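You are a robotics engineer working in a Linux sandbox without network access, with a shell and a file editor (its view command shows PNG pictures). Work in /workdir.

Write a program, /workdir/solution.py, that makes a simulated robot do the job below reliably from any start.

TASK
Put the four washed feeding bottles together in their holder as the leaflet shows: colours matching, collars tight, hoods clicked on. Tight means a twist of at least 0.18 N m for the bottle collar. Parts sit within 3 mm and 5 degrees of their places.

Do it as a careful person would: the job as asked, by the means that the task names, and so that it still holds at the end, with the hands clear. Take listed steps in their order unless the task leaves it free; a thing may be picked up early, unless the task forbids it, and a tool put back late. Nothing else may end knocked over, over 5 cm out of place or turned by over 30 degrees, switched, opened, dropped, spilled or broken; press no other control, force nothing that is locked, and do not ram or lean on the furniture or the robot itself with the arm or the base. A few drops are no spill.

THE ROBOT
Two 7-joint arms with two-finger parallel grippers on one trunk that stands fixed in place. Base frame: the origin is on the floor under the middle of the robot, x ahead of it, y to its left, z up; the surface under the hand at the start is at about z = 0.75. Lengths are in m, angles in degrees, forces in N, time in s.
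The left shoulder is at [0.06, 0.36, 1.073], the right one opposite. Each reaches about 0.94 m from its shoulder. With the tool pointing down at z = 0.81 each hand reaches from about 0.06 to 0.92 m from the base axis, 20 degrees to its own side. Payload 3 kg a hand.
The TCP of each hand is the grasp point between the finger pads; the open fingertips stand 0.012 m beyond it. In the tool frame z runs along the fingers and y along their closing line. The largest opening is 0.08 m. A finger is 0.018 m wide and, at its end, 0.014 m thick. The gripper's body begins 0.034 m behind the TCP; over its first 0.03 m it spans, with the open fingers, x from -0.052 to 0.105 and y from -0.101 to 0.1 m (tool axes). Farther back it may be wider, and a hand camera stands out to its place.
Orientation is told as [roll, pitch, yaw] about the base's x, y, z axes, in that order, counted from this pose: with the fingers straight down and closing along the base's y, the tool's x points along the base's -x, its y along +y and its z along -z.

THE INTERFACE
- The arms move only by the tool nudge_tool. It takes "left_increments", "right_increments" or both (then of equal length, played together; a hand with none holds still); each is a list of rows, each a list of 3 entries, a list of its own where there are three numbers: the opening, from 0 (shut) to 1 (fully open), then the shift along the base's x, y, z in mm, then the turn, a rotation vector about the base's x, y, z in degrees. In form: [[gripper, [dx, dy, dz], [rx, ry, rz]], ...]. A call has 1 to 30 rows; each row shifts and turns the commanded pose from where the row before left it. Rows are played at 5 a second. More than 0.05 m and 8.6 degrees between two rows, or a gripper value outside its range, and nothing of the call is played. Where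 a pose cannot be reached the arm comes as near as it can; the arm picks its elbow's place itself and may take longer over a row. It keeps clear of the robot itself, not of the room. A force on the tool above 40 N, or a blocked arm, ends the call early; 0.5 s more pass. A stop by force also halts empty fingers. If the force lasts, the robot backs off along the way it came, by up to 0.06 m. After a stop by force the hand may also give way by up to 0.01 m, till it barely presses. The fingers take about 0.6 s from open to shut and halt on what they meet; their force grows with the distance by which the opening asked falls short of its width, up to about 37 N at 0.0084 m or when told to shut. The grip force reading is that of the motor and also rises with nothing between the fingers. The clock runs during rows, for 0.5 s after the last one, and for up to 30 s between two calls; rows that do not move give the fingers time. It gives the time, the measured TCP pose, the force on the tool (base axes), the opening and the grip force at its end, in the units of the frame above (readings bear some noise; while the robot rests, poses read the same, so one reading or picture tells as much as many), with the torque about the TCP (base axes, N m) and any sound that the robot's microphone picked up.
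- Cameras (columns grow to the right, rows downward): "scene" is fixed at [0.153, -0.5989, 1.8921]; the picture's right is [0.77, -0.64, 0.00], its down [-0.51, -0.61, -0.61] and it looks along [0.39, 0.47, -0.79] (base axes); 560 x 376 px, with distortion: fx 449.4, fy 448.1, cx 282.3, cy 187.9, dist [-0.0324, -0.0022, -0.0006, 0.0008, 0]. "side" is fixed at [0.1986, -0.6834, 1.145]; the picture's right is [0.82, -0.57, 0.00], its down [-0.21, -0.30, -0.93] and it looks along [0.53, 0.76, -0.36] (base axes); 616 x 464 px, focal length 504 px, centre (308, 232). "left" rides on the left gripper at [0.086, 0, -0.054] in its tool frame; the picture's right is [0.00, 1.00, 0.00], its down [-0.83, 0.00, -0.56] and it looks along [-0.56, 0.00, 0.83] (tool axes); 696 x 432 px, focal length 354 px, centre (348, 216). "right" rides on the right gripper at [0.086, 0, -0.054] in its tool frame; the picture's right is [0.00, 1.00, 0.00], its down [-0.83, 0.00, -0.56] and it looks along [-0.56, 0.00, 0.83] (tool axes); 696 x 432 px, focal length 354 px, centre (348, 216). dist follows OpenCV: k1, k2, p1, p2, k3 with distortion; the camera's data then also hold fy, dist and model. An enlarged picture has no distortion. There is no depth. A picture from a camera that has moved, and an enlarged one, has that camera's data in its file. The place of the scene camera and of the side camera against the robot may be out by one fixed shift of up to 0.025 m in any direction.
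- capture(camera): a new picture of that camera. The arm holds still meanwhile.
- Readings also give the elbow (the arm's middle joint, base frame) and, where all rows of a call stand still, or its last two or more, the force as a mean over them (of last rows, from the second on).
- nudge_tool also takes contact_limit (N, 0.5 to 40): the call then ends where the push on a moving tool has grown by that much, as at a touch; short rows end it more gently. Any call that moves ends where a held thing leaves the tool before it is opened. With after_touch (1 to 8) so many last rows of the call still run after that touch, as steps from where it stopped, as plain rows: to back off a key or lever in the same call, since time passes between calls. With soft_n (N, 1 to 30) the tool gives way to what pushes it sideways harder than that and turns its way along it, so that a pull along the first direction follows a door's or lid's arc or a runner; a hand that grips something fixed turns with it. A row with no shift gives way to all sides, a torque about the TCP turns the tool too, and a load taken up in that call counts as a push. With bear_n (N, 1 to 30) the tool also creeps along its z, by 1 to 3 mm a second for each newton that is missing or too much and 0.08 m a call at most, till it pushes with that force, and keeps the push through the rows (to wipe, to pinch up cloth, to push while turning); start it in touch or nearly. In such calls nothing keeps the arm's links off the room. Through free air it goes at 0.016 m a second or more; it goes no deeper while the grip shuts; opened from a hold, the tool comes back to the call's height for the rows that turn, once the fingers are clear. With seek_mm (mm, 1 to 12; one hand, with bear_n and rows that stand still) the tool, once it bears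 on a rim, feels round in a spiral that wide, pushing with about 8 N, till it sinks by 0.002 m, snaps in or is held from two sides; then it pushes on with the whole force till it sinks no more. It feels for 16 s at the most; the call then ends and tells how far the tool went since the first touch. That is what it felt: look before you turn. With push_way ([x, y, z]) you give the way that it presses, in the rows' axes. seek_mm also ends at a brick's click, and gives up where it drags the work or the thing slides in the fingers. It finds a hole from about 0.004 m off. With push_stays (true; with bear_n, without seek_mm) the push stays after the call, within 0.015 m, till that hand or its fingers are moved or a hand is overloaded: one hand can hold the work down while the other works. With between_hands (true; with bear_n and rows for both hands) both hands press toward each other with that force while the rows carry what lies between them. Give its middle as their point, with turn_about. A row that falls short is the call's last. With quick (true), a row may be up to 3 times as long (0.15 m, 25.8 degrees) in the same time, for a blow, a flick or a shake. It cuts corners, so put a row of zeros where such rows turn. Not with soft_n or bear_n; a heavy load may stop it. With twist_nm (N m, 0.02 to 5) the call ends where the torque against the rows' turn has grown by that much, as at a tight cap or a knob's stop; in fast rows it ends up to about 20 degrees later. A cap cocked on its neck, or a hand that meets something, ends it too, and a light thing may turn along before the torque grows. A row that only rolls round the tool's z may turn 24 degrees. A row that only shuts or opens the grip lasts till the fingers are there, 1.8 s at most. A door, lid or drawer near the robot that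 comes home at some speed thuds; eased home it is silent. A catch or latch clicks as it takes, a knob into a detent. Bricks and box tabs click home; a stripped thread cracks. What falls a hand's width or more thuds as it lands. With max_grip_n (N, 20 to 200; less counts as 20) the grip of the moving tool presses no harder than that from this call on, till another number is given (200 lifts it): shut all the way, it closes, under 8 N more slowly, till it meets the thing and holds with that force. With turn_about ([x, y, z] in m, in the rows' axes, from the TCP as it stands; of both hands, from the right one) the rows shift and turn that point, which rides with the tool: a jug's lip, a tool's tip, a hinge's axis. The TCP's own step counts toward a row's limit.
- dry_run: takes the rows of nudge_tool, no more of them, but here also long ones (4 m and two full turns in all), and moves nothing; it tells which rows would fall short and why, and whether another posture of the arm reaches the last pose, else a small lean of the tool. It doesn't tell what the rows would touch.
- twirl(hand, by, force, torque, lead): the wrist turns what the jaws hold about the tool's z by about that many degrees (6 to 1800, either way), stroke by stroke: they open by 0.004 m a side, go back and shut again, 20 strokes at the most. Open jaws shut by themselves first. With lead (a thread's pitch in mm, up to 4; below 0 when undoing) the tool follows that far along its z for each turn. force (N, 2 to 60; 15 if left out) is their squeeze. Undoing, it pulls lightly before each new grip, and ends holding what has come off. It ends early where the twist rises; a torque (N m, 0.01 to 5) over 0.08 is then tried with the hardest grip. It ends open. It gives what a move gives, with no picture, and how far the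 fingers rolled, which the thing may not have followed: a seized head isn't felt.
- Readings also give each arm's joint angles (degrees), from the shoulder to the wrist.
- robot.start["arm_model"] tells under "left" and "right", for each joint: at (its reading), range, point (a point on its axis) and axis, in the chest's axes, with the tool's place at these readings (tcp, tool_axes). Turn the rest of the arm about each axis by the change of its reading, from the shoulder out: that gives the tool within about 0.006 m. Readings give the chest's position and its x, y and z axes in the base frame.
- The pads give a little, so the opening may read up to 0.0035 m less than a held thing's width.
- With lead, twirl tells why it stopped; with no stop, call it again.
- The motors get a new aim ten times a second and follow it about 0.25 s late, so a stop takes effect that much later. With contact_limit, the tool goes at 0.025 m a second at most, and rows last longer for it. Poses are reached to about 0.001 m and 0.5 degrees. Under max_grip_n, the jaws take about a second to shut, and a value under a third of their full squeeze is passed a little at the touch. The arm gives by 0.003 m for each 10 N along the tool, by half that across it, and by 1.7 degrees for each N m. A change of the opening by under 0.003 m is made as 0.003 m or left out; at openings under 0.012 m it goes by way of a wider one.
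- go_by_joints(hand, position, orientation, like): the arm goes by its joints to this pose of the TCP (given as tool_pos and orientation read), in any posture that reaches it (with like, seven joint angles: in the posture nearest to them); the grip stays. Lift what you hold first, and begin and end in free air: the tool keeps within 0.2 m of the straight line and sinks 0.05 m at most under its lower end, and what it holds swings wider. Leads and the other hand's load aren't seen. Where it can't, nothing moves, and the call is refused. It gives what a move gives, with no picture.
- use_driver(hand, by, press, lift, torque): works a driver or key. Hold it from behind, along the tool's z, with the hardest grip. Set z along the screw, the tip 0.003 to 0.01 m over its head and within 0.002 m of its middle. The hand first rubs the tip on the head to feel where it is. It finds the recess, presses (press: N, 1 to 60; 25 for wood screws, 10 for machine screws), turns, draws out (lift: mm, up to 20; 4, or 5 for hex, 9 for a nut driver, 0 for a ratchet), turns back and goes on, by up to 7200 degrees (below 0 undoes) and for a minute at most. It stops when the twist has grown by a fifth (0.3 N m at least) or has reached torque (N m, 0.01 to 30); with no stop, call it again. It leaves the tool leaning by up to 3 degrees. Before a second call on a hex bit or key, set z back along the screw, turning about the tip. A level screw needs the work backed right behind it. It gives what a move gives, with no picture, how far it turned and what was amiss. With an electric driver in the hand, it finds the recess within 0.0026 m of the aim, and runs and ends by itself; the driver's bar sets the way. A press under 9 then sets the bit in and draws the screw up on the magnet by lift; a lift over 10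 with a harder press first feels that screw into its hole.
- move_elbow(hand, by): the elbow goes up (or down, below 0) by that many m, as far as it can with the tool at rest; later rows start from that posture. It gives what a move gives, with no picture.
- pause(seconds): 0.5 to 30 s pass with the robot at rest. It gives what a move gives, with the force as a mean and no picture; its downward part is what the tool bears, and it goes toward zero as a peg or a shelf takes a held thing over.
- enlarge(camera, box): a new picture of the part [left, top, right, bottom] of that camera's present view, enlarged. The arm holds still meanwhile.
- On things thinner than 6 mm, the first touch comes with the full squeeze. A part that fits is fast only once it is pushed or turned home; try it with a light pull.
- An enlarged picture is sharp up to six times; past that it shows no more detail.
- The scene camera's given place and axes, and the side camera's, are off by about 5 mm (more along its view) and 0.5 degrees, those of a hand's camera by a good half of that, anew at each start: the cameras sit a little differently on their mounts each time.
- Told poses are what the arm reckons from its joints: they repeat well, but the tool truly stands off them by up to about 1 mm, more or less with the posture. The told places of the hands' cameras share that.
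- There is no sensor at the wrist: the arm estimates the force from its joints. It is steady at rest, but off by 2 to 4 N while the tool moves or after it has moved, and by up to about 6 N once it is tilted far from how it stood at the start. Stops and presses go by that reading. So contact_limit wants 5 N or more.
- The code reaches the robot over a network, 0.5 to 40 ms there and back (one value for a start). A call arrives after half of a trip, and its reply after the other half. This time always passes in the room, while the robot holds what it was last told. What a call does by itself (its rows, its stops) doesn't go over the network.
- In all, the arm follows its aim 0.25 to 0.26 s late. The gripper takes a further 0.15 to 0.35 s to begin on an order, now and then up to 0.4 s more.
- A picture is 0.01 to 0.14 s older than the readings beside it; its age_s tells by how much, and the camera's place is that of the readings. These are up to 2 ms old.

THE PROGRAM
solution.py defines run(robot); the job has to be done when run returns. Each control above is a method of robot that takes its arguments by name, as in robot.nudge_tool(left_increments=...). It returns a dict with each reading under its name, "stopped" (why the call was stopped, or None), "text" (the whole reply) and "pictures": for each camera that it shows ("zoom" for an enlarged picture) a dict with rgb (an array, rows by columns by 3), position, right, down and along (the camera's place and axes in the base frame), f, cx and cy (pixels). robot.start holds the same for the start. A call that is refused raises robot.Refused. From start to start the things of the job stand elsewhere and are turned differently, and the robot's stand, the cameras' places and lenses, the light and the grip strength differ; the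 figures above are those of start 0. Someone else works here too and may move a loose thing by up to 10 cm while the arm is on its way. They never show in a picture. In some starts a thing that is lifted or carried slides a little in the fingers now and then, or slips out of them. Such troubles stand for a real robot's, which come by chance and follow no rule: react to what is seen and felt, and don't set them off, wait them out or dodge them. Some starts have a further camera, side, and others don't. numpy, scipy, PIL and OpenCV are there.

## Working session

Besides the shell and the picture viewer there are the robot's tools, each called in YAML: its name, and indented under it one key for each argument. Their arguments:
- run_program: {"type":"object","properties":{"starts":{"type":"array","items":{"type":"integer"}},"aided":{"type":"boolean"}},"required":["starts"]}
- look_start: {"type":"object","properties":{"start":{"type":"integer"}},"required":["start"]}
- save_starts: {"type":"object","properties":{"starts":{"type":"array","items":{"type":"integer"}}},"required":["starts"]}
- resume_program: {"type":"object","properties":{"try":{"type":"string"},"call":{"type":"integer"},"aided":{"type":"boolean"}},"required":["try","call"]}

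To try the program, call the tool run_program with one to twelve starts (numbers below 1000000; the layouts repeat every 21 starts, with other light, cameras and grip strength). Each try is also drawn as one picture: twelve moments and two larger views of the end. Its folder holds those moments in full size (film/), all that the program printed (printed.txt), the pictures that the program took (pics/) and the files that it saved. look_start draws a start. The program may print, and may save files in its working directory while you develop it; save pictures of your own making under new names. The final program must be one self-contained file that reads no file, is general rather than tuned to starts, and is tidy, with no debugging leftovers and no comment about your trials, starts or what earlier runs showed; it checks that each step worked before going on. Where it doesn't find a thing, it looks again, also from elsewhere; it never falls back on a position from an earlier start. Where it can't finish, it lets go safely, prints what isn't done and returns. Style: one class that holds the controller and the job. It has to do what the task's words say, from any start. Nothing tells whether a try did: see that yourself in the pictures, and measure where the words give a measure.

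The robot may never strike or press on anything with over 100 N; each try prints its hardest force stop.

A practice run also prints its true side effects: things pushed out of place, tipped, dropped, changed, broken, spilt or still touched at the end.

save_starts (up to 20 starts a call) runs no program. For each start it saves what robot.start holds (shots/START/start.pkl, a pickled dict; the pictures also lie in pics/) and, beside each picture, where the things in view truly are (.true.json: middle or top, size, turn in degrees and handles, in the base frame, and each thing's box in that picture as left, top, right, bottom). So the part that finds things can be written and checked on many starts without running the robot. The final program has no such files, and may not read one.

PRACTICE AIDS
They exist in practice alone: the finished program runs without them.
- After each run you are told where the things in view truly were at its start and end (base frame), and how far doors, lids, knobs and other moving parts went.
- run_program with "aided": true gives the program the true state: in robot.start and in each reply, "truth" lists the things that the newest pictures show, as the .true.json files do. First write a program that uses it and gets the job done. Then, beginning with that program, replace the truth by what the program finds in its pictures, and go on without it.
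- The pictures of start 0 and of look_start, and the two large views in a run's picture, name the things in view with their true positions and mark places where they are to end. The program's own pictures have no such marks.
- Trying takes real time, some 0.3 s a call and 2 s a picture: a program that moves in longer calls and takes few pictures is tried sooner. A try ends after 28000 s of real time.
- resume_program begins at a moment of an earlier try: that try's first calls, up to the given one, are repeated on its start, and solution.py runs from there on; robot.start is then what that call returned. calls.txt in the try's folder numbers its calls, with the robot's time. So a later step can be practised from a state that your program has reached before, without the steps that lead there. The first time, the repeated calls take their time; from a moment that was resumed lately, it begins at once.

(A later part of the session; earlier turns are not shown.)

View /tmp/m.png

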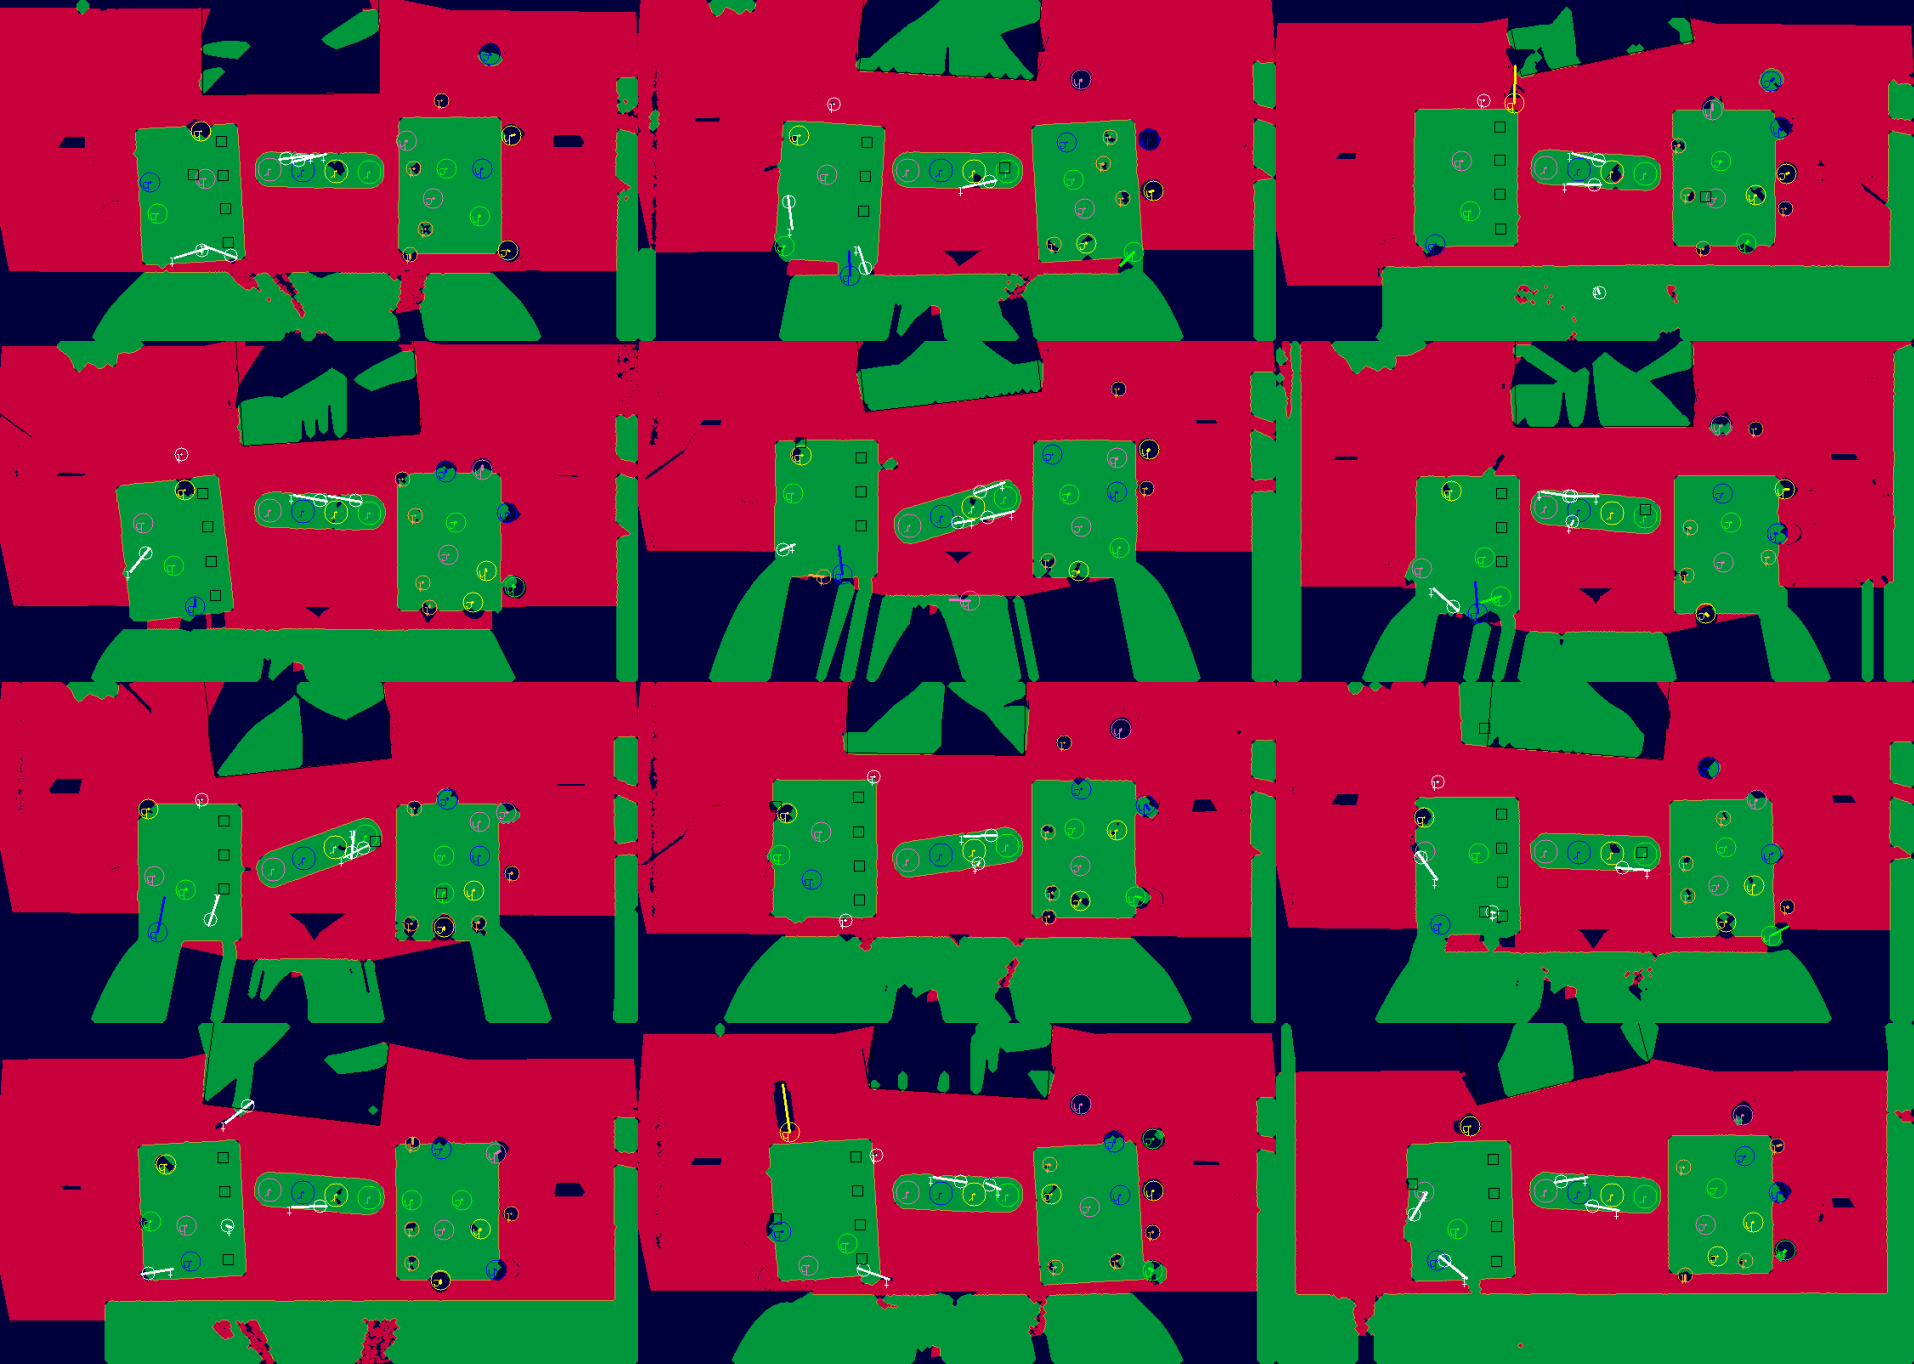

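```bash
cd /workdir && cat dev/xlib.py | sed -n 1,61p; for i in 11 13 14 15 16; do echo "#### e$i"; cat dev/e$i.py; done; ls runs | tr '\n' ' '
```

```text
import numpy as np, pickle, cv2, time
from scipy.spatial.transform import Rotation as Ro
R0=np.diag([-1.,1,-1])
def rpy(r,p,y): return Ro.from_euler('xyz',[r,p,y],degrees=True).as_matrix()@R0
def rot(ax,deg): 
    ax=np.array(ax,float); return Ro.from_rotvec(ax/np.linalg.norm(ax)*np.radians(deg)).as_matrix()
class X:
    def __init__(s,robot):
        s.r=robot; s.st=robot.start; s.g={h:min(1,s.st[h+'_gripper_width']/.08) for h in('left','right')}; s.log=[]
    def call(s,name,**k):
        r=getattr(s.r,name)(**k)
        if 'clock' in r: s.st=r
        return r
    def pose(s,h): return np.array(s.st[h+'_tool_pos']),rpy(*s.st[h+'_orientation'])
    def show(s,h,tag=''):
        r=s.st
        extra=[l for l in r['text'].split('\n') if not l.startswith(('left','right','chest','clock'))]
        print(tag,r["clock"],r[h+'_tool_pos'],r[h+'_orientation'],'F',r[h+'_force'],'T',r[h+'_torque'],'w',r[h+'_gripper_width'],r[h+'_grasp_force'],[e[:150].replace("the force on the tool changed by as much as was asked; the commanded pose now lies on the row's line, as far along as the tool got","F") if 0 else e.split("; the commanded")[0] for e in extra] or "")
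    def rows(s,h,p,R,step=.04,ang=7):
        p0,Rc=s.pose(h)
        if R is None: R=Rc
        d=np.array(p)-p0; rv=Ro.from_matrix(R@Rc.T).as_rotvec(degrees=True)
        n=max(1,int(np.ceil(max(np.linalg.norm(d)/step,np.linalg.norm(rv)/ang))))
        return [[s.g[h],list(d*1000/n),list(rv/n)]]*n
    def move(s,h,p,R=None,g=None,step=.04,ang=7,fine=False,**k):
        if g is not None: s.g[h]=g
        rows=s.rows(h,p,R,step,ang)
        for i in range(0,len(rows),30):
            r=s.call('nudge_tool',**{h+'_increments':rows[i:i+30]},**k)
            if r['stopped']: print('STOP',r['stopped']); return r
        if fine:
            s.call('nudge_tool',**{h+'_increments':[[s.g[h],[0,0,0],[0,0,0]]]*2})
            r=s.call('nudge_tool',**{h+'_increments':s.rows(h,p,R)+[[s.g[h],[0,0,0],[0,0,0]]]})
        return r
    def rel(s,h,d,**k): return s.move(h,s.pose(h)[0]+np.array(d),**k)
    def grip(s,h,g,**k):
        s.g[h]=g
        return s.call('nudge_tool',**{h+'_increments':[[g,[0,0,0],[0,0,0]]]*3},**k)
    def pic(s,cam,tag='',box=None):
        r=s.r.capture(camera=cam) if box is None else s.r.enlarge(camera=cam,box=list(box))
        p=dict(list(r['pictures'].values())[0]); p['tag']=tag; p['cam']=cam; p['truth']=r.get('truth')
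        p['state']={k:v for k,v in s.st.items() if k not in('pictures','text','truth')}
        s.log.append(p); return p
    def zoom(s,cam,pt,z,tag='',ref=None):
        if cam in('left','right'):
            p,R=s.pose(cam); c=p+R@[.086,0,-.054]; M=np.array([[0,1,0],[-.826,0,-.563],[-.563,0,.826]])@R.T; f,cx,cy=353.6,348,216
        else:
            q=ref; c=q['position']; M=np.array([q['right'],q['down'],q['along']]); f,cx,cy=q['f'],q['cx'],q['cy']
        v=M@(np.array(pt)-c); u=v[:2]/v[2]*f+[cx,cy]
        w,h=cx/z,cy/z
        u=np.clip(u,[w,h],[2*cx-w,2*cy-h])
        return s.pic(cam,tag,[int(u[0]-w),int(u[1]-h),int(u[0]+w),int(u[1]+h)])
    def truth(s,name=None):
        r=s.r.capture(camera='scene')
        T=[t for t in r['truth'] if name is None or name in t['name']]
        return T
    def save(s): pickle.dump(s.log,open('log.pkl','wb'))
def run(robot):
    x=X(robot)
    try: main(x)
    finally: x.save()
#### e11
def dry(x,h,p,R,tag=''):
    r=x.r.dry_run(**{h+'_increments':x.rows(h,p,R,.01)}); print('dry',tag,{k:v for k,v in r.items() if k not in('pictures','truth')})
def main(x):
    b=np.array([.672,.019,.760]); x.g['right']=0; side=x.pic('side')
    x.grip('right',.75); x.rel('right',[0,0,.12]); x.move('right',[.672,.019,1.0],rpy(0,0,0)); x.move('right',[.672,.019,1.0],rpy(0,0,90)); x.move('right',[.672,.019,1.0],rpy(0,0,180))
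    x.show('right'); print(x.st['right_joint angles'],x.st['left_tool_pos'])
    x.zoom('side',[.672,.019,1.05],2.5,'r180',side)
    x.move('right',[.672,-.2,1.05],rpy(0,0,180))
    R=frame([np.cos(.05),0,-np.sin(.05)],UP)
    r=x.call('go_by_joints',hand='left',position=[.58,.019,.95],orientation=list(euler(R)),like=[37,40,1,109,-139,66,-16]); x.show('left','gbj'); print(r['left_joint angles'],r['left_elbow'])
    x.move('left',[.60,.019,.812],R,g=.8,fine=True); x.show('left'); print(x.st['left_joint angles'],x.st['left_elbow'])
    x.pic('left','pre'); x.zoom('side',[.55,.019,.85],2,'pre',side)
    x.move('left',[.668,.019,.812],R,fine=True,contact_limit=8); x.show('left')
    x.grip('left',0); x.show('left','grip'); x.pic('left','hold'); x.zoom('side',[.6,.019,.85],2.5,'hold',side); x.pic('scene')
    x.move('right',[.672,.019,1.02],rpy(0,0,180)); x.show('right')
    dry(x,'right',[.672,.019,.8805],rpy(0,0,180),'180')
    dry(x,'right',[.672,.019,.8805],rpy(0,0,150),'150')
    dry(x,'right',[.672,.019,.8805],rpy(0,0,90),'90')
    dry(x,'right',[.672,.019,.8805],rpy(0,0,10),'10')
    dry(x,'right',[.672,.019,.8805],rpy(0,-20,180),'180 tilt')
    x.zoom('side',[.65,.019,.95],2,'both',side)
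#### e13
def byaw(x,b):
    T=x.r.capture(camera='side')['truth']
    return [min([t for t in T if nm in t['name']],key=lambda t:np.linalg.norm(np.array(t['centre'][:2])-b[:2]))['yaw'] for nm in('feeding','teat')]
def tw(x,d,n,tag,still=3,**k):
    r=x.call('nudge_tool',right_increments=[[0,[0,0,0],[0,0,d]]]*n+[[0,[0,0,0],[0,0,0]]]*still,**k)
    print(tag,r['clock'],r['right_orientation'][2],r['right_torque'][2],'L',r['left_torque'][2],r['stopped'],[l for l in r['text'].split('\n') if not l.startswith(('left','right','chest','clock'))])
def main(x):
    h='right'; b=np.array([.671,.018,.760]); x.g['right']=0; x.g['left']=0; side=x.pic('side')
    x.grip(h,.75); tw0=x.call('pause',seconds=1); x.show(h,'open'); x.show('left'); print(byaw(x,b))
    x.grip(h,0); x.show(h,'shut'); x.show('left')
    for i in range(14): tw(x,1,2,'undo')
    print(byaw(x,b))
    tw(x,-2,30,'fast',still=0,twist_nm=.45); x.call('pause',seconds=.5); x.show(h); x.show('left')
    tw(x,-1,20,'again',still=0,twist_nm=.2); x.call('pause',seconds=.5); x.show(h); x.show('left');print(byaw(x,b))
    x.grip(h,.75); x.show(h); x.show('left'); x.rel(h,[0,0,.12]); x.grip('left',.8); x.rel('left',[-.07,0,0]); x.rel('left',[0,0,.15])
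    r=x.call('go_by_joints',hand='left',position=[.45,.3,1.05],orientation=[0,0,0],like=[4,-31,4,150,2,60,7]); x.show('left')
    x.move(h,[.6,-.1,1.0],rpy(0,0,90)); R=rpy(0,0,0); p=np.array([.565,-.24,.758])
    x.move(h,np.r_[p[:2],.98],R,g=.95); x.move(h,p+[0,0,.13],R,fine=True)
    p,_=see(x,h,'hood',p,R=35); p[2]=.758
    x.move(h,p+[0,0,.09],R,fine=True); p,_=see(x,h,'hood',p,R=4); p[2]=.758
    x.move(h,p+[0,0,.05],R,fine=True); x.move(h,p+[0,0,.021],R,fine=True,step=.01)
    pt,at=totool(x,h,p,UP); x.grip(h,0); x.show(h,'gripped'); x.rel(h,[0,0,.2]); x.show(h,'lifted')
    inhand(x,h,'hood',pt,at); print(pt,at)
    x.move(h,[.64,.018,.97],R,fine=True)
    c,_=see(x,h,'collar',b+[0,0,.101],R=4)
    x.move(h,[c[0],c[1],.95],R,fine=True); x.pic(h,'above')
    x.move(h,[c[0],c[1],.915],R,fine=True); x.zoom('side',b+[0,0,.12],6,'hood',side)
    down(x,h,.03,6,step=.002/1000*1000 if 0 else .002,tag='touch') if 0 else None
    r=x.call('nudge_tool',right_increments=[[0,[0,0,-2],[0,0,0]]]*15,contact_limit=6); x.show(h,'touch'); x.zoom('side',b+[0,0,.12],6,'touch',side); x.pic(h,'touch')
    for i in range(14):
        r=x.call('nudge_tool',right_increments=[[0,[0,0,-.5],[0,0,0]]]*2+[[0,[0,0,0],[0,0,0]]]*2); x.show(h,str(i))
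        if r['stopped'] or r['right_force'][2]>32: break
    x.zoom('side',b+[0,0,.12],6,'pressed',side); x.pic(h,'pressed')
#### e14
def main(x):
    h='right'; b=np.array([.673,.019,.760]); x.g['right']=0; side=x.pic('side')
    r=x.call('nudge_tool',right_increments=[[0,[0,0,1],[0,0,0]]]*10+[[0,[0,0,0],[0,0,0]]]*2); x.show(h,'unload'); tr(x,'feeding',b)
    r=x.call('nudge_tool',right_increments=[[0,[0,0,1],[0,0,0]]]*10+[[0,[0,0,0],[0,0,0]]]*2); x.show(h,'pull'); tr(x,'feeding',b); print(r['text'])
    x.zoom('side',b+[0,0,.08],4,'pull',side)
    r=x.call('nudge_tool',right_increments=[[0,[0,0,-2],[0,0,0]]]*15,contact_limit=6); x.show(h,'down')
    x.grip(h,.8); x.rel(h,[0,0,.06]); x.grip(h,.05)
    x.move(h,[.673,.019,.94],fine=True)
    r=x.call('nudge_tool',right_increments=[[.05,[0,0,-1],[0,0,0]]]*20,contact_limit=6); x.show(h,'top')
    r=x.call('nudge_tool',right_increments=[[.05,[0,0,0],[0,0,0]]]*8,bear_n=20); x.show(h,'top20')
    x.rel(h,[0,0,.03]); x.grip(h,.8)
    x.move(h,[.673,.019,.96],fine=True); see(x,h,'hood',b+[0,0,.114],R=3,free=True)
    # finger pictures
    x.move(h,[.55,.0,.95],rpy(0,0,0))
    for g in(1,.4): x.grip(h,g); x.show(h); x.pic(h,'f'); x.pic(h,'f',[88,270,348,432])
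    # ring pitch
    for k in(1,2,3):
        x.move(h,[.64,.019+.078*k,.86],rpy(0,0,0),fine=True); see(x,h,'ring',[.673,.019+.078*k,.75],R=6)
#### e15
def pull(x,h,b,tag):
    r=x.call('nudge_tool',right_increments=[[0,[0,0,2],[0,0,0]]]*6+[[0,[0,0,0],[0,0,0]]]*2); x.show(h,tag); tr(x,'feeding',b)
def main(x):
    h='right'; b=np.array([.673,.019,.760]); x.g['right']=.8; side=x.pic('side')
    x.move(h,[.6725,.019,.94],rpy(0,0,0),fine=True); x.move(h,[.6725,.019,.8955],rpy(0,0,0),fine=True); x.grip(h,0); x.show(h,'grip')
    pull(x,h,b,'pull0')
    r=x.call('nudge_tool',right_increments=[[0,[0,0,-2],[0,0,0]]]*15,contact_limit=6); x.show(h,'down')
    for F in(16,20,24,28,30):
        r=x.call('nudge_tool',right_increments=[[0,[0,0,0],[0,0,0]]]*12,bear_n=F); x.show(h,'F%d'%F); print([k for k in r if not k.startswith(('left','right'))])
        r=x.call('nudge_tool',right_increments=[[0,[0,0,0],[0,0,0]]]*8,bear_n=1); x.show(h,'ease')
        pull(x,h,b,'pull')
        r=x.call('nudge_tool',right_increments=[[0,[0,0,-2],[0,0,0]]]*15,contact_limit=6); x.show(h,'down')
    x.zoom('side',b+[0,0,.12],6,'end',side)
#### e16
def main(x):
    h='right'; b=np.array([.670,.0187,.760]); side=x.pic('side'); print(x.st['left_tool_pos'],x.st['right_tool_pos'])
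    x.move('left',[.45,.3,1.05],rpy(0,0,0)); R=rpy(0,0,0)
    t=[t for t in x.truth('tube') if t['centre'][2]>.84][0]; b[:2]=t['centre'][:2]; print(b)
    p=np.array([.533,-.115,.758])
    x.move(h,np.r_[p[:2],.98],R,g=.5); x.move(h,p+[0,0,.09],R,fine=True)
    p,_=see(x,h,'teat',p,z=2,R=6); p[2]=.758
    x.move(h,p+[0,0,.036],R,fine=True,step=.01)
    for w in(12,9,6,3): x.grip(h,w/80); x.show(h,'nipple %d'%w)
    x.zoom('side',p+[0,0,.02],6,'nip',side)
    x.grip(h,.3); x.grip(h,.1); x.show(h); x.rel(h,[0,0,.2]); x.show(h,'lifted'); inhand(x,h,'teat',np.array([0,0,.036]),-UP)
    for off,hz,g,op in((0,.036,.1,.3),(.0025,.036,.1,.3),(0,.0175,.29,.45),(.0025,.0175,.29,.45),(.004,.0175,.29,.45)):
        if off or hz<.03:
            x.move(h,np.r_[b[:2],.95],R,g=op); x.move(h,np.r_[b[:2],.875+hz],R,fine=True); x.grip(h,g); x.show(h,'regrip'); x.rel(h,[0,0,.04])
        x.move(h,np.r_[b[:2]+[off,0],.96],R,fine=True); tr(x,'teat',b); tr(x,'tube',b)
        x.move(h,np.r_[b[:2]+[off,0],.875+hz+.016],R,fine=True)
        r=x.call('nudge_tool',right_increments=[[g,[0,0,-1],[0,0,0]]]*16+[[g,[0,0,0],[0,0,0]]]*2,contact_limit=6); x.show(h,'down %.4f'%off); tr(x,'teat',b)
        x.zoom('side',b+[0,0,.12],6,'down',side)
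        x.grip(h,op); x.rel(h,[0,0,.04]); tr(x,'teat',b)
003_start0 005_start0 006_start0 007_start0 008_start0 009_start0 010_start0 011_start0 012_start0 013_start0 014_start0 015_start0 016_start0 017_start0 018_start0 019_start0 020_start0 021_start0 022_start0 023_start0 024_start2 024_start20 025_start105 025_start106 025_start107 025_start108 025_start109 025_start110 025_start111 025_start112 025_start113 025_start114 025_start120 025_start125 
```

```bash
cd /workdir && grep -l twirl dev/*.py; grep -h twirl runs/*/printed.txt | cut -c1-400 | head -8; for r in 019 020; do echo "## $r"; cut -c1-260 runs/$r*/printed.txt | tail -32; done
```

```text
twirl 215.9 [0.6691, 0.0181, 0.8792] [0.1, -0.2, 29.8] F [-1.9, -1.6, -0.1] T [0.15, -0.17, 0.04] w 0.074 0.1 ['fingers rolled: 180.0', 'strokes: 3']
twirl 235.2 [0.6692, 0.0189, 0.8787] [0.0, -0.3, 29.7] F [-1.4, 1.2, -1.1] T [-0.15, 0.14, 0.06] w 0.0738 0.1 ['fingers rolled: 180.0', 'strokes: 3']
twirl 254.7 [0.6685, 0.0196, 0.8789] [-0.1, 0.0, 29.8] F [0.7, 0.8, -1.9] T [-0.13, 0.09, 0.03] w 0.074 0.1 ['fingers rolled: 180.0', 'strokes: 3']
twirl 274.3 [0.6677, 0.0196, 0.8795] [0.6, -0.2, 29.2] F [0.0, -1.6, -1.2] T [0.18, 0.11, -0.03] w 0.074 0.1 ['fingers rolled: 180.0', 'strokes: 3']
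twirl 293.4 [0.6662, 0.0192, 0.88] [0.5, 0.0, 29.2] F [-0.5, 0.8, -1.3] T [-0.25, -0.07, 0.02] w 0.074 0.1 ['fingers rolled: 180.0', 'strokes: 3']
## 019
 313.8 [0.6704, 0.0181, 0.9303] [-0.1, 0.1, -164.8] F [0.5, -0.5, -0.9] T [-0.09, 0.11, 0.05] w 0.0598 0.0 
 316.3 [0.6711, 0.0181, 0.8817] [-0.2, 0.1, -164.9] F [-1.4, 1.9, -0.5] T [-0.17, -0.09, 0.09] w 0.0598 0.1 
 316.3 [0.668, 0.019, 0.8121] [1.5, 87.2, -178.5] F [-0.7, -1.2, 1.8] T [-0.33, -0.01, 0.46] w 0.0486 37.4 
grip 317.8 [0.671, 0.0182, 0.8817] [-0.2, 0.1, -165.3] F [-1.4, 1.2, -0.7] T [-0.11, -0.08, 0.23] w 0.0481 37.1 
 317.8 [0.668, 0.0189, 0.8122] [0.8, 87.2, -179.1] F [-0.3, -2.2, 1.7] T [-0.3, -0.02, 0.47] w 0.0486 36.8 
[82.0, 121.0]
0 [-0.2, 0.2, -166.2] [-1.1, 0.6, -0.8] [-0.06, -0.06, 0.63] L [1.6, 87.2, -179.2] [-0.37, -0.05, -0.04] [81.0, 120.0] None []
1 [-0.1, 0.2, -168.5] [-0.8, 0.7, -0.7] [-0.11, -0.02, 0.49] L [1.6, 87.2, -179.0] [-0.3, -0.02, 0.08]  None []
2 [-0.1, 0.2, -170.1] [1.0, 1.2, -0.8] [-0.21, 0.11, 0.72] L [1.8, 87.3, -179.0] [-0.28, 0.0, -0.03]  None []
3 [-0.1, 0.2, -171.8] [0.9, 0.4, -1.8] [-0.21, 0.15, 0.85] L [2.3, 87.3, -178.7] [-0.24, -0.01, -0.12] [81.0, 120.0] None []
4 [-0.1, 0.2, -173.6] [0.2, 1.6, 0.6] [-0.24, -0.04, 0.89] L [2.2, 87.3, -179.0] [-0.29, -0.07, -0.26]  None []
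5 [-0.1, 0.2, -175.7] [-0.8, 1.5, -0.3] [-0.18, -0.13, 0.83] L [1.4, 87.2, -180.0] [-0.19, -0.03, -0.28]  None []
6 [-0.1, 0.2, -177.3] [0.3, 0.2, 0.5] [-0.1, 0.02, 1.05] L [1.3, 87.3, 179.7] [-0.26, -0.04, -0.48] [79.0, 118.0] None []
## 020
 357.2 [0.671, 0.0186, 0.8817] [0.0, -0.1, -153.9] F [-1.4, -0.3, -1.9] T [0.0, 0.01, -0.07] w 0.0481 36.2 
 357.2 [0.668, 0.0191, 0.8121] [-0.1, 87.2, 178.9] F [-1.0, -1.7, 1.9] T [-0.16, -0.1, 0.59] w 0.0485 36.5 
again 358.2 -154.5 0.12 L 0.45 stopped in row 3 (right hand): the torque grew by the amount asked; the commanded pose is now the measured one ['stopped in row 3 (right hand): the torque grew by the amount asked; the commanded pose is now the measured one']
 359.2 [0.671, 0.0185, 0.8817] [0.0, 0.0, -154.5] F [-0.5, -0.7, -1.9] T [0.1, -0.02, 0.08] w 0.0481 37.1 
 359.2 [0.6681, 0.019, 0.8121] [0.0, 87.2, 178.5] F [-1.0, -1.0, 1.7] T [-0.15, -0.08, 0.5] w 0.0485 36.9 
[79.0, 120.0]
 360.8 [0.671, 0.0185, 0.8817] [0.0, 0.0, -154.5] F [-0.5, -0.9, -1.9] T [0.14, -0.01, 0.12] w 0.0601 0.0 
 360.8 [0.6681, 0.019, 0.8121] [0.2, 87.2, 178.7] F [-0.9, -1.0, 1.7] T [-0.2, -0.09, 0.47] w 0.0485 36.5 
 369.5 [0.45, 0.3006, 1.0499] [0.2, 0.0, 0.0] F [1.2, -2.2, 0.4] T [0.18, 0.09, -0.03] w 0.0645 0.0 
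  see hood  [ 0.5655 -0.2424  0.7574] [0. 0. 1.] tilt 0.0 q 0.53
  see hood  [ 0.5655 -0.2425  0.758 ] [0. 0. 1.] tilt 0.0 q 0.65
gripped 392.4 [0.5653, -0.2418, 0.7793] [0.1, -0.1, 0.1] F [0.6, 1.2, 1.1] T [-0.13, 0.0, 0.07] w 0.0438 35.4 
lifted 394.2 [0.5651, -0.2428, 0.9792] [0.0, 0.0, 0.1] F [-2.4, -1.2, -2.3] T [0.17, -0.17, 0.09] w 0.0438 36.1 
  see hood  held [ 0.5758 -0.2426  0.9524] [-0.0993 -0.0308  0.9946] tilt 6.0 q 0.42
   in tool [-10.3613   0.042   26.6562] [ 0.0976 -0.0289 -0.9948]
[0.0001 0.0005 0.0206] [ 0.  0. -1.]
  see collar  [0.6719 0.0184 0.8603] [0. 0. 1.] tilt 0.0 q 0.39
touch 408.9 [0.6717, 0.0192, 0.8988] [0.0, 0.1, -0.3] F [-1.7, 0.5, 1.6] T [-0.12, -0.14, 0.11] w 0.0486 36.7 ['stopped in row 11 (right hand): the force on the tool changed by as much as was asked']
0 410.2 [0.6716, 0.0191, 0.8986] [-0.1, 0.1, -0.3] F [-1.9, 0.3, 3.8] T [-0.17, -0.11, 0.11] w 0.0486 37.3 
1 411.5 [0.6715, 0.019, 0.8983] [-0.1, 0.1, -0.3] F [-2.1, 0.2, 5.6] T [-0.2, -0.07, 0.12] w 0.0486 37.4 
2 412.9 [0.6717, 0.019, 0.8979] [-0.1, 0.1, -0.3] F [-2.4, 0.1, 6.6] T [-0.23, -0.06, 0.12] w 0.0486 37.1 
3 414.2 [0.6714, 0.0187, 0.8954] [0.0, 0.0, -0.3] F [-1.4, 1.2, 1.9] T [-0.23, -0.06, 0.13] w 0.0486 36.8 
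4 415.5 [0.6714, 0.0186, 0.8952] [0.0, 0.0, -0.3] F [-1.4, 1.3, 2.5] T [-0.22, -0.07, 0.13] w 0.0486 36.9 
5 416.8 [0.6715, 0.0187, 0.895] [0.0, 0.0, -0.3] F [-1.5, 1.3, 4.0] T [-0.24, -0.05, 0.13] w 0.0486 37.3 
6 418.1 [0.6717, 0.0189, 0.895] [0.0, 0.0, -0.3] F [-1.8, 0.3, 4.6] T [-0.18, 0.01, 0.18] w 0.0486 37.5 
7 419.4 [0.672, 0.0193, 0.8951] [0.0, 0.0, -0.3] F [-1.9, -0.1, 6.0] T [-0.15, 0.06, 0.19] w 0.0486 37.2 
8 420.8 [0.6718, 0.019, 0.895] [0.1, -0.1, -0.3] F [-1.5, -0.4, 7.5] T [-0.07, 0.06, 0.14] w 0.0486 36.9 
9 422.1 [0.672, 0.0192, 0.895] [0.1, -0.1, -0.3] F [-2.9, -0.4, 9.5] T [-0.16, -0.03, 0.19] w 0.0486 36.7 
10 423.4 [0.6721, 0.0192, 0.8949] [0.1, -0.2, -0.3] F [-2.2, -0.3, 10.1] T [-0.17, -0.03, 0.13] w 0.0486 36.7 
11 424.7 [0.6723, 0.0193, 0.8949] [0.1, -0.2, -0.3] F [-2.0, -0.3, 10.9] T [-0.15, 0.02, 0.17] w 0.0486 37.3 
12 426.0 [0.6726, 0.0191, 0.8947] [0.1, -0.2, -0.3] F [-2.5, -0.4, 12.2] T [-0.18, 0.0, 0.15] w 0.0486 37.0 
13 427.4 [0.6729, 0.0193, 0.8946] [0.2, -0.2, -0.3] F [-3.3, -1.0, 14.3] T [-0.16, 0.02, 0.14] w 0.0486 37.1 
```

```bash
cd /workdir && for i in 8 9 10; do echo "#### e$i"; cat dev/e$i.py | cut -c1-330; done; for r in 014 015 016; do echo "## $r"; cut -c1-200 runs/$r*/printed.txt | grep -v "^  see\|in tool" | tail -16; done; cat dev/kin.py | head -30 | cut -c1-200
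```

```text
#### e8
def st(x,h,tag,b):
    T=x.r.capture(camera='side')['truth']; o=[]
    for nm in('feeding','tube','teat','holder'):
        t=min([t for t in T if nm in t['name']],key=lambda t:np.linalg.norm(np.array(t['centre'][:2])-b[:2])); o.append((t['centre'],t['yaw']) if nm in('holder','collar') else t['yaw'])
    x.show(h,tag); print('      ',*o)
def pick(x,h,kind,p,hz,R,g,shut=0,**k):
    x.move(h,np.r_[p[:2],.98],R,g=g); x.move(h,np.array(p)+[0,0,.09],R,fine=True)
    p,_=see(x,h,kind,p,z=2,R=14); p[2]=.758
    x.move(h,p+[0,0,hz+.03],R,fine=True); x.move(h,p+[0,0,hz],R,fine=True,step=.01)
    pt,at=totool(x,h,p,UP)
    x.grip(h,shut,**k); x.show(h,'gripped'); x.rel(h,[0,0,.2]); x.show(h,'lifted')
    inhand(x,h,kind,pt,at); print(pt,at); return pt,at
def main(x):
    h='right'; b=np.array([.669,.0185,.760]); side=x.pic('side'); R=rpy(0,0,0)
    pt,at=pick(x,h,'collar',[.6755,-.1627,.758],.016,R,.8)
    R=rpy(0,0,90)
    x.move(h,b+[0,0,.17]-R@pt,R,fine=True)
    b,_=see(x,h,'bottle',b,R=3); b[2]=.76
    x.move(h,b+[0,0,.125]-R@pt,R,fine=True,step=.01); x.show(h,'above')
    down(x,h,30,6,tag='seat')
    x.zoom('side',b+[0,0,.12],6,'collar',side)
    for i in range(8):
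        x.call('nudge_tool',right_increments=[[0,[0,0,0],[0,0,0]]]*2+[[0,[0,0,0],[0,0,-3]]]*8+[[0,[0,0,0],[0,0,0]]]*2,twist_nm=.4,bear_n=6); st(x,h,'turn',b)
    x.zoom('side',b+[0,0,.12],6,'collar',side)
#### e9
def st(x,h,tag,b):
    T=x.r.capture(camera='side')['truth']; o=[]
    for nm in('feeding','tube','teat','holder'):
        t=min([t for t in T if nm in t['name']],key=lambda t:np.linalg.norm(np.array(t['centre'][:2])-b[:2])); o.append((t['centre'],t['yaw']) if nm in('holder','collar') else t['yaw'])
    x.show(h,tag); print('      ',*o)
def pick(x,h,kind,p,hz,R,g,shut=0,**k):
    x.move(h,np.r_[p[:2],.98],R,g=g); x.move(h,np.array(p)+[0,0,.09],R,fine=True)
    p,_=see(x,h,kind,p,z=2,R=14); p[2]=.758
    x.move(h,p+[0,0,hz+.03],R,fine=True); x.move(h,p+[0,0,hz],R,fine=True,step=.01)
    pt,at=totool(x,h,p,UP)
    x.grip(h,shut,**k); x.show(h,'gripped'); x.rel(h,[0,0,.2]); x.show(h,'lifted')
    inhand(x,h,kind,pt,at); print(pt,at); return pt,at
def main(x):
    h='right'; b=np.array([.670,.0187,.760]); side=x.pic('side'); x.g[h]=0
    for k in range(3):
        x.grip(h,.75); x.rel(h,[0,0,.02]); x.move(h,[.670,.0187,.93],rpy(0,0,0))
        c,_=see(x,h,'collar',b+[0,0,.104],z=2,R=4)
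        x.move(h,[.670,.0187,.90],rpy(0,0,90))
        x.move(h,[c[0],c[1],.8815],rpy(0,0,90),fine=True); x.grip(h,0); x.show(h,'grip')
        for i in range(4):
            x.call('nudge_tool',right_increments=[[0,[0,0,0],[0,0,0]]]*2+[[0,[0,0,0],[0,0,-4]]]*12+[[0,[0,0,0],[0,0,0]]]*2,twist_nm=.4,bear_n=6); st(x,h,'turn',b)
    x.zoom('side',b+[0,0,.12],6,'collar',side)
#### e10
def st(x,h,tag,b):
    T=x.r.capture(camera='side')['truth']; o=[]
    for nm in('feeding','tube','teat','holder'):
        t=min([t for t in T if nm in t['name']],key=lambda t:np.linalg.norm(np.array(t['centre'][:2])-b[:2])); o.append((t['centre'],t['yaw']) if nm in('holder','collar') else t['yaw'])
    x.show(h,tag); print('      ',*o)
def pick(x,h,kind,p,hz,R,g,shut=0,**k):
    x.move(h,np.r_[p[:2],.98],R,g=g); x.move(h,np.array(p)+[0,0,.09],R,fine=True)
    p,_=see(x,h,kind,p,z=2,R=14); p[2]=.758
    x.move(h,p+[0,0,hz+.03],R,fine=True); x.move(h,p+[0,0,hz],R,fine=True,step=.01)
    pt,at=totool(x,h,p,UP)
    x.grip(h,shut,**k); x.show(h,'gripped'); x.rel(h,[0,0,.2]); x.show(h,'lifted')
    inhand(x,h,kind,pt,at); print(pt,at); return pt,at
def byaw(x,b):
    T=x.r.capture(camera='side')['truth']
    return [min([t for t in T if nm in t['name']],key=lambda t:np.linalg.norm(np.array(t['centre'][:2])-b[:2]))['yaw'] for nm in('feeding','tube','teat')]
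def main(x):
    h='right'; b=np.array([.672,.019,.760]); x.g[h]=0
    x.grip(h,.75); x.rel(h,[0,0,.02]); x.move(h,[.672,.019,.90],rpy(0,0,0)); x.move(h,[.672,.019,.90],rpy(0,0,90))
    x.move(h,[.672,.019,.8805],rpy(0,0,90),fine=True); x.grip(h,0); x.show(h,'grip')
    y0=x.st[h+'_orientation'][2]-np.array(byaw(x,b))
    for F in(2,8,15,22,30):
        T=[]
        for i in range(9):
            r=x.call('nudge_tool',right_increments=[[0,[0,0,0],[0,0,0]]]*(4 if i==0 else 0)+[[0,[0,0,0],[0,0,-1]]]*4,bear_n=F); T.append(r[h+'_torque'][2])
        x.show(h,str(F)); print('   ',T,np.mean(T),'rel',(x.st[h+'_orientation'][2]-np.array(byaw(x,b))-y0+180)%360-180)
## 014
       ([0.67, 0.019, 0.87], -33.0) -114.0 -116.0 ([0.671, 0.134, 0.767], -91.0)
turn 182.5 [0.6695, 0.0195, 0.8801] [-0.1, -0.3, 18.2] F [-3.6, 0.3, 9.9] T [-0.1, -0.06, 0.0] w 0.0478 37.3 
       ([0.67, 0.019, 0.87], -57.0) -114.0 -140.0 ([0.671, 0.134, 0.767], -91.0)
turn 185.9 [0.6693, 0.0197, 0.88] [-0.1, -0.4, -5.8] F [-2.7, -1.5, 10.0] T [0.14, -0.08, 0.07] w 0.0478 37.2 
       ([0.67, 0.019, 0.87], -81.0) -114.0 -164.0 ([0.671, 0.134, 0.767], -91.0)
turn 188.8 [0.6697, 0.0196, 0.8799] [0.0, -0.3, -29.7] F [-1.6, 0.8, 11.4] T [-0.32, 0.15, 0.17] w 0.0478 37.0 
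       ([0.67, 0.019, 0.87], -105.0) -114.0 172.0 ([0.671, 0.135, 0.767], -91.0)
turn 192.2 [0.6702, 0.0197, 0.8798] [0.1, -0.1, -53.7] F [-1.9, -2.0, 19.9] T [-0.3, 0.31, 0.12] w 0.0478 36.8 
       ([0.671, 0.019, 0.87], -129.0) -114.0 148.0 ([0.671, 0.135, 0.767], -91.0)
turn 195.5 [0.6706, 0.0199, 0.8798] [0.1, 0.1, -77.6] F [-4.6, -3.1, 20.2] T [0.03, 0.02, 0.1] w 0.0478 36.6 
       ([0.671, 0.019, 0.87], -153.0) -114.0 124.0 ([0.672, 0.135, 0.767], -91.0)
turn 198.5 [0.671, 0.0201, 0.8798] [0.1, 0.4, -101.7] F [-3.8, -1.4, 20.0] T [0.05, 0.13, 0.14] w 0.0478 37.0 
       ([0.671, 0.019, 0.87], -177.0) -114.0 100.0 ([0.672, 0.135, 0.767], -91.0)
pull 199.2 [0.6706, 0.0196, 0.88] [0.2, 0.4, -101.8] F [0.6, 0.8, 8.5] T [-0.02, -0.16, 0.13] w 0.0478 37.4 
       ([0.671, 0.019, 0.87], -177.0) -114.0 100.0 ([0.672, 0.135, 0.767], -91.0)
{'name': 'feeding bottle', 'centre': [0.67, 0.019, 0.816], 'size': [0.05, 0.05, 0.112], 'yaw': -114.0, 'tilt': 0, 'foot_top_z': [0.76, 0.872]}
## 015
turn 165.6 [0.6703, 0.0195, 0.88] [0.1, 0.4, 65.8] F [-3.2, -2.5, 6.4] T [0.0, 0.12, 0.11] w 0.0488 37.1 
       -119.0 104.0 -77.0 ([0.671, 0.134, 0.767], -91.0)
turn 168.5 [0.6703, 0.019, 0.8798] [0.1, 0.0, 41.8] F [-2.4, 0.2, 5.4] T [-0.25, -0.03, 0.04] w 0.0488 37.0 
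       -120.0 103.0 -78.0 ([0.671, 0.134, 0.767], -91.0)
turn 171.4 [0.6704, 0.0191, 0.8797] [0.0, 0.0, 17.9] F [-1.2, -0.2, 6.5] T [-0.16, 0.19, 0.09] w 0.0488 37.2 
       -121.0 102.0 -79.0 ([0.671, 0.134, 0.767], -91.0)
turn 174.4 [0.6707, 0.019, 0.8795] [-0.1, 0.1, -5.9] F [-2.6, -1.7, 5.3] T [-0.17, 0.06, 0.17] w 0.0488 37.0 
       -122.0 101.0 -80.0 ([0.671, 0.134, 0.767], -91.0)
turn 177.3 [0.6708, 0.0188, 0.8793] [-0.2, 0.0, -30.0] F [-3.8, -2.4, 6.3] T [-0.2, -0.05, -0.04] w 0.0488 36.6 
       -123.0 100.0 -81.0 ([0.671, 0.134, 0.767], -91.0)
turn 180.7 [0.6704, 0.0184, 0.8789] [0.0, 0.1, -54.0] F [-4.5, -1.7, 5.2] T [-0.36, 0.06, 0.18] w 0.0488 37.2 
       -124.0 99.0 -82.0 ([0.671, 0.135, 0.767], -91.0)
turn 183.6 [0.6703, 0.0186, 0.8789] [-0.1, 0.2, -78.1] F [-4.3, -2.8, 6.0] T [-0.05, 0.11, 0.13] w 0.0488 37.1 
       -124.0 99.0 -82.0 ([0.671, 0.135, 0.767], -91.0)
turn 186.6 [0.6701, 0.0184, 0.8786] [0.0, 0.4, -102.1] F [-2.5, -1.5, 6.4] T [0.04, 0.39, 0.0] w 0.0488 37.1 
       -125.0 97.0 -84.0 ([0.671, 0.135, 0.767], -91.0)
## 016
       -131.0 91.0 -90.0 ([0.672, 0.135, 0.767], -91.0)
turn 240.1 [0.6717, 0.019, 0.8815] [0.0, 0.0, -5.9] F [-2.9, -1.9, 6.6] T [0.03, 0.05, 0.08] w 0.0484 37.0 
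       -133.0 89.0 -92.0 ([0.672, 0.135, 0.767], -91.0)
turn 243.8 [0.6714, 0.019, 0.881] [0.1, 0.0, -54.0] F [-3.1, -0.9, 5.9] T [-0.24, 0.07, -0.07] w 0.0484 37.1 
       -134.0 88.0 -93.0 ([0.672, 0.135, 0.767], -91.0)
turn 248.8 [0.6717, 0.0194, 0.8804] [0.1, 0.2, -102.1] F [-2.5, -0.5, 4.5] T [-0.04, -0.08, 0.06] w 0.0484 36.5 
       -136.0 86.0 -95.0 ([0.672, 0.135, 0.767], -91.0)
grip 263.9 [0.6726, 0.0187, 0.8817] [0.0, 0.0, 90.2] F [-0.1, 1.1, 0.3] T [-0.14, -0.01, 0.08] w 0.0478 36.8 
turn 267.6 [0.6722, 0.0199, 0.8815] [-0.2, 0.4, 42.1] F [-1.6, -2.5, 4.7] T [0.0, -0.03, 0.07] w 0.0478 37.0 
       -138.0 84.0 -98.0 ([0.672, 0.135, 0.767], -91.0)
turn 273.4 [0.6724, 0.0194, 0.8815] [-0.1, -0.2, -5.9] F [-2.2, -1.5, 7.1] T [-0.22, 0.14, 0.1] w 0.0478 36.7 
       177.0 39.0 -143.0 ([0.672, 0.135, 0.767], -91.0)
turn 277.5 [0.672, 0.0188, 0.8811] [-0.2, -0.2, -53.7] F [-0.8, -0.1, 7.0] T [-0.45, 0.34, 0.1] w 0.0478 37.0 
       130.0 -9.0 169.0 ([0.672, 0.135, 0.767], -91.0)
turn 281.6 [0.672, 0.0198, 0.8812] [-0.3, 0.1, -101.7] F [-1.7, -1.0, 4.0] T [-0.05, 0.17, 0.15] w 0.0478 36.8 
       82.0 -56.0 121.0 ([0.673, 0.135, 0.767], -91.0)
def spin(axis,angle):
    """Rotation matrices about one axis, for an array of angles."""
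    K=np.cross(np.eye(3),axis)
    angle=np.asarray(angle)[...,None,None]
    return np.eye(3)+np.sin(angle)*K+(1-np.cos(angle))*(K@K)
def make_arm(start,hand):
    m=start['arm_model'][hand]; C=np.array(start['chest axes']); o=np.array(start['chest position'])
    return NS(q0=np.radians(m['at']),axis=unit(np.array(m['axis'])@C),point=np.array(m['point'])@C+o,tcp=np.array(m['tcp'])@C+o,
              R=Rotation.from_matrix((np.array(m['tool_axes'])@C).T).as_matrix(),limits=np.radians(m['range']))
def forward(arm,q):
    n=len(q); R=np.broadcast_to(np.eye(3),(n,3,3)); t=np.zeros((n,3)); P=[];A=[]
    for i in range(7):
        p=R@arm.point[i]+t; P.append(p); A.append(R@arm.axis[i])
        R=R@spin(arm.axis[i],q[:,i]-arm.q0[i]); t=p-R@arm.point[i]
    return R@arm.tcp+t,R@arm.R,np.stack(P,1),np.stack(A,1)
def inverse(arm,p,R,q,its=40,margin=np.radians(4)):
    q=np.array(q,float)
    for _ in range(its):
        t,Rc,P,A=forward(arm,q)
        e=np.c_[p-t,.2*Rotation.from_matrix(R@Rc.transpose(0,2,1)).as_rotvec()]
        J=np.concatenate([np.cross(A,t[:,None]-P),.2*A],2)
        d=(J@np.linalg.solve(J.transpose(0,2,1)@J+4e-4*np.eye(6),e[...,None]))[...,0]
        d*=np.minimum(1,.4/(np.abs(d).max(1,keepdims=True)+1e-9))
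        q=np.clip(q+d,arm.limits[:,0]+margin,arm.limits[:,1]-margin)
    return q,np.linalg.norm(e,axis=1),P
def frame(z,x):
    z=unit(z); y=unit(np.cross(z,x)); return np.stack([np.cross(y,z),y,z],-1)
def euler(R): return Rotation.from_matrix(R@np.diag([-1.,1,-1])).as_euler('xyz',degrees=True)
```

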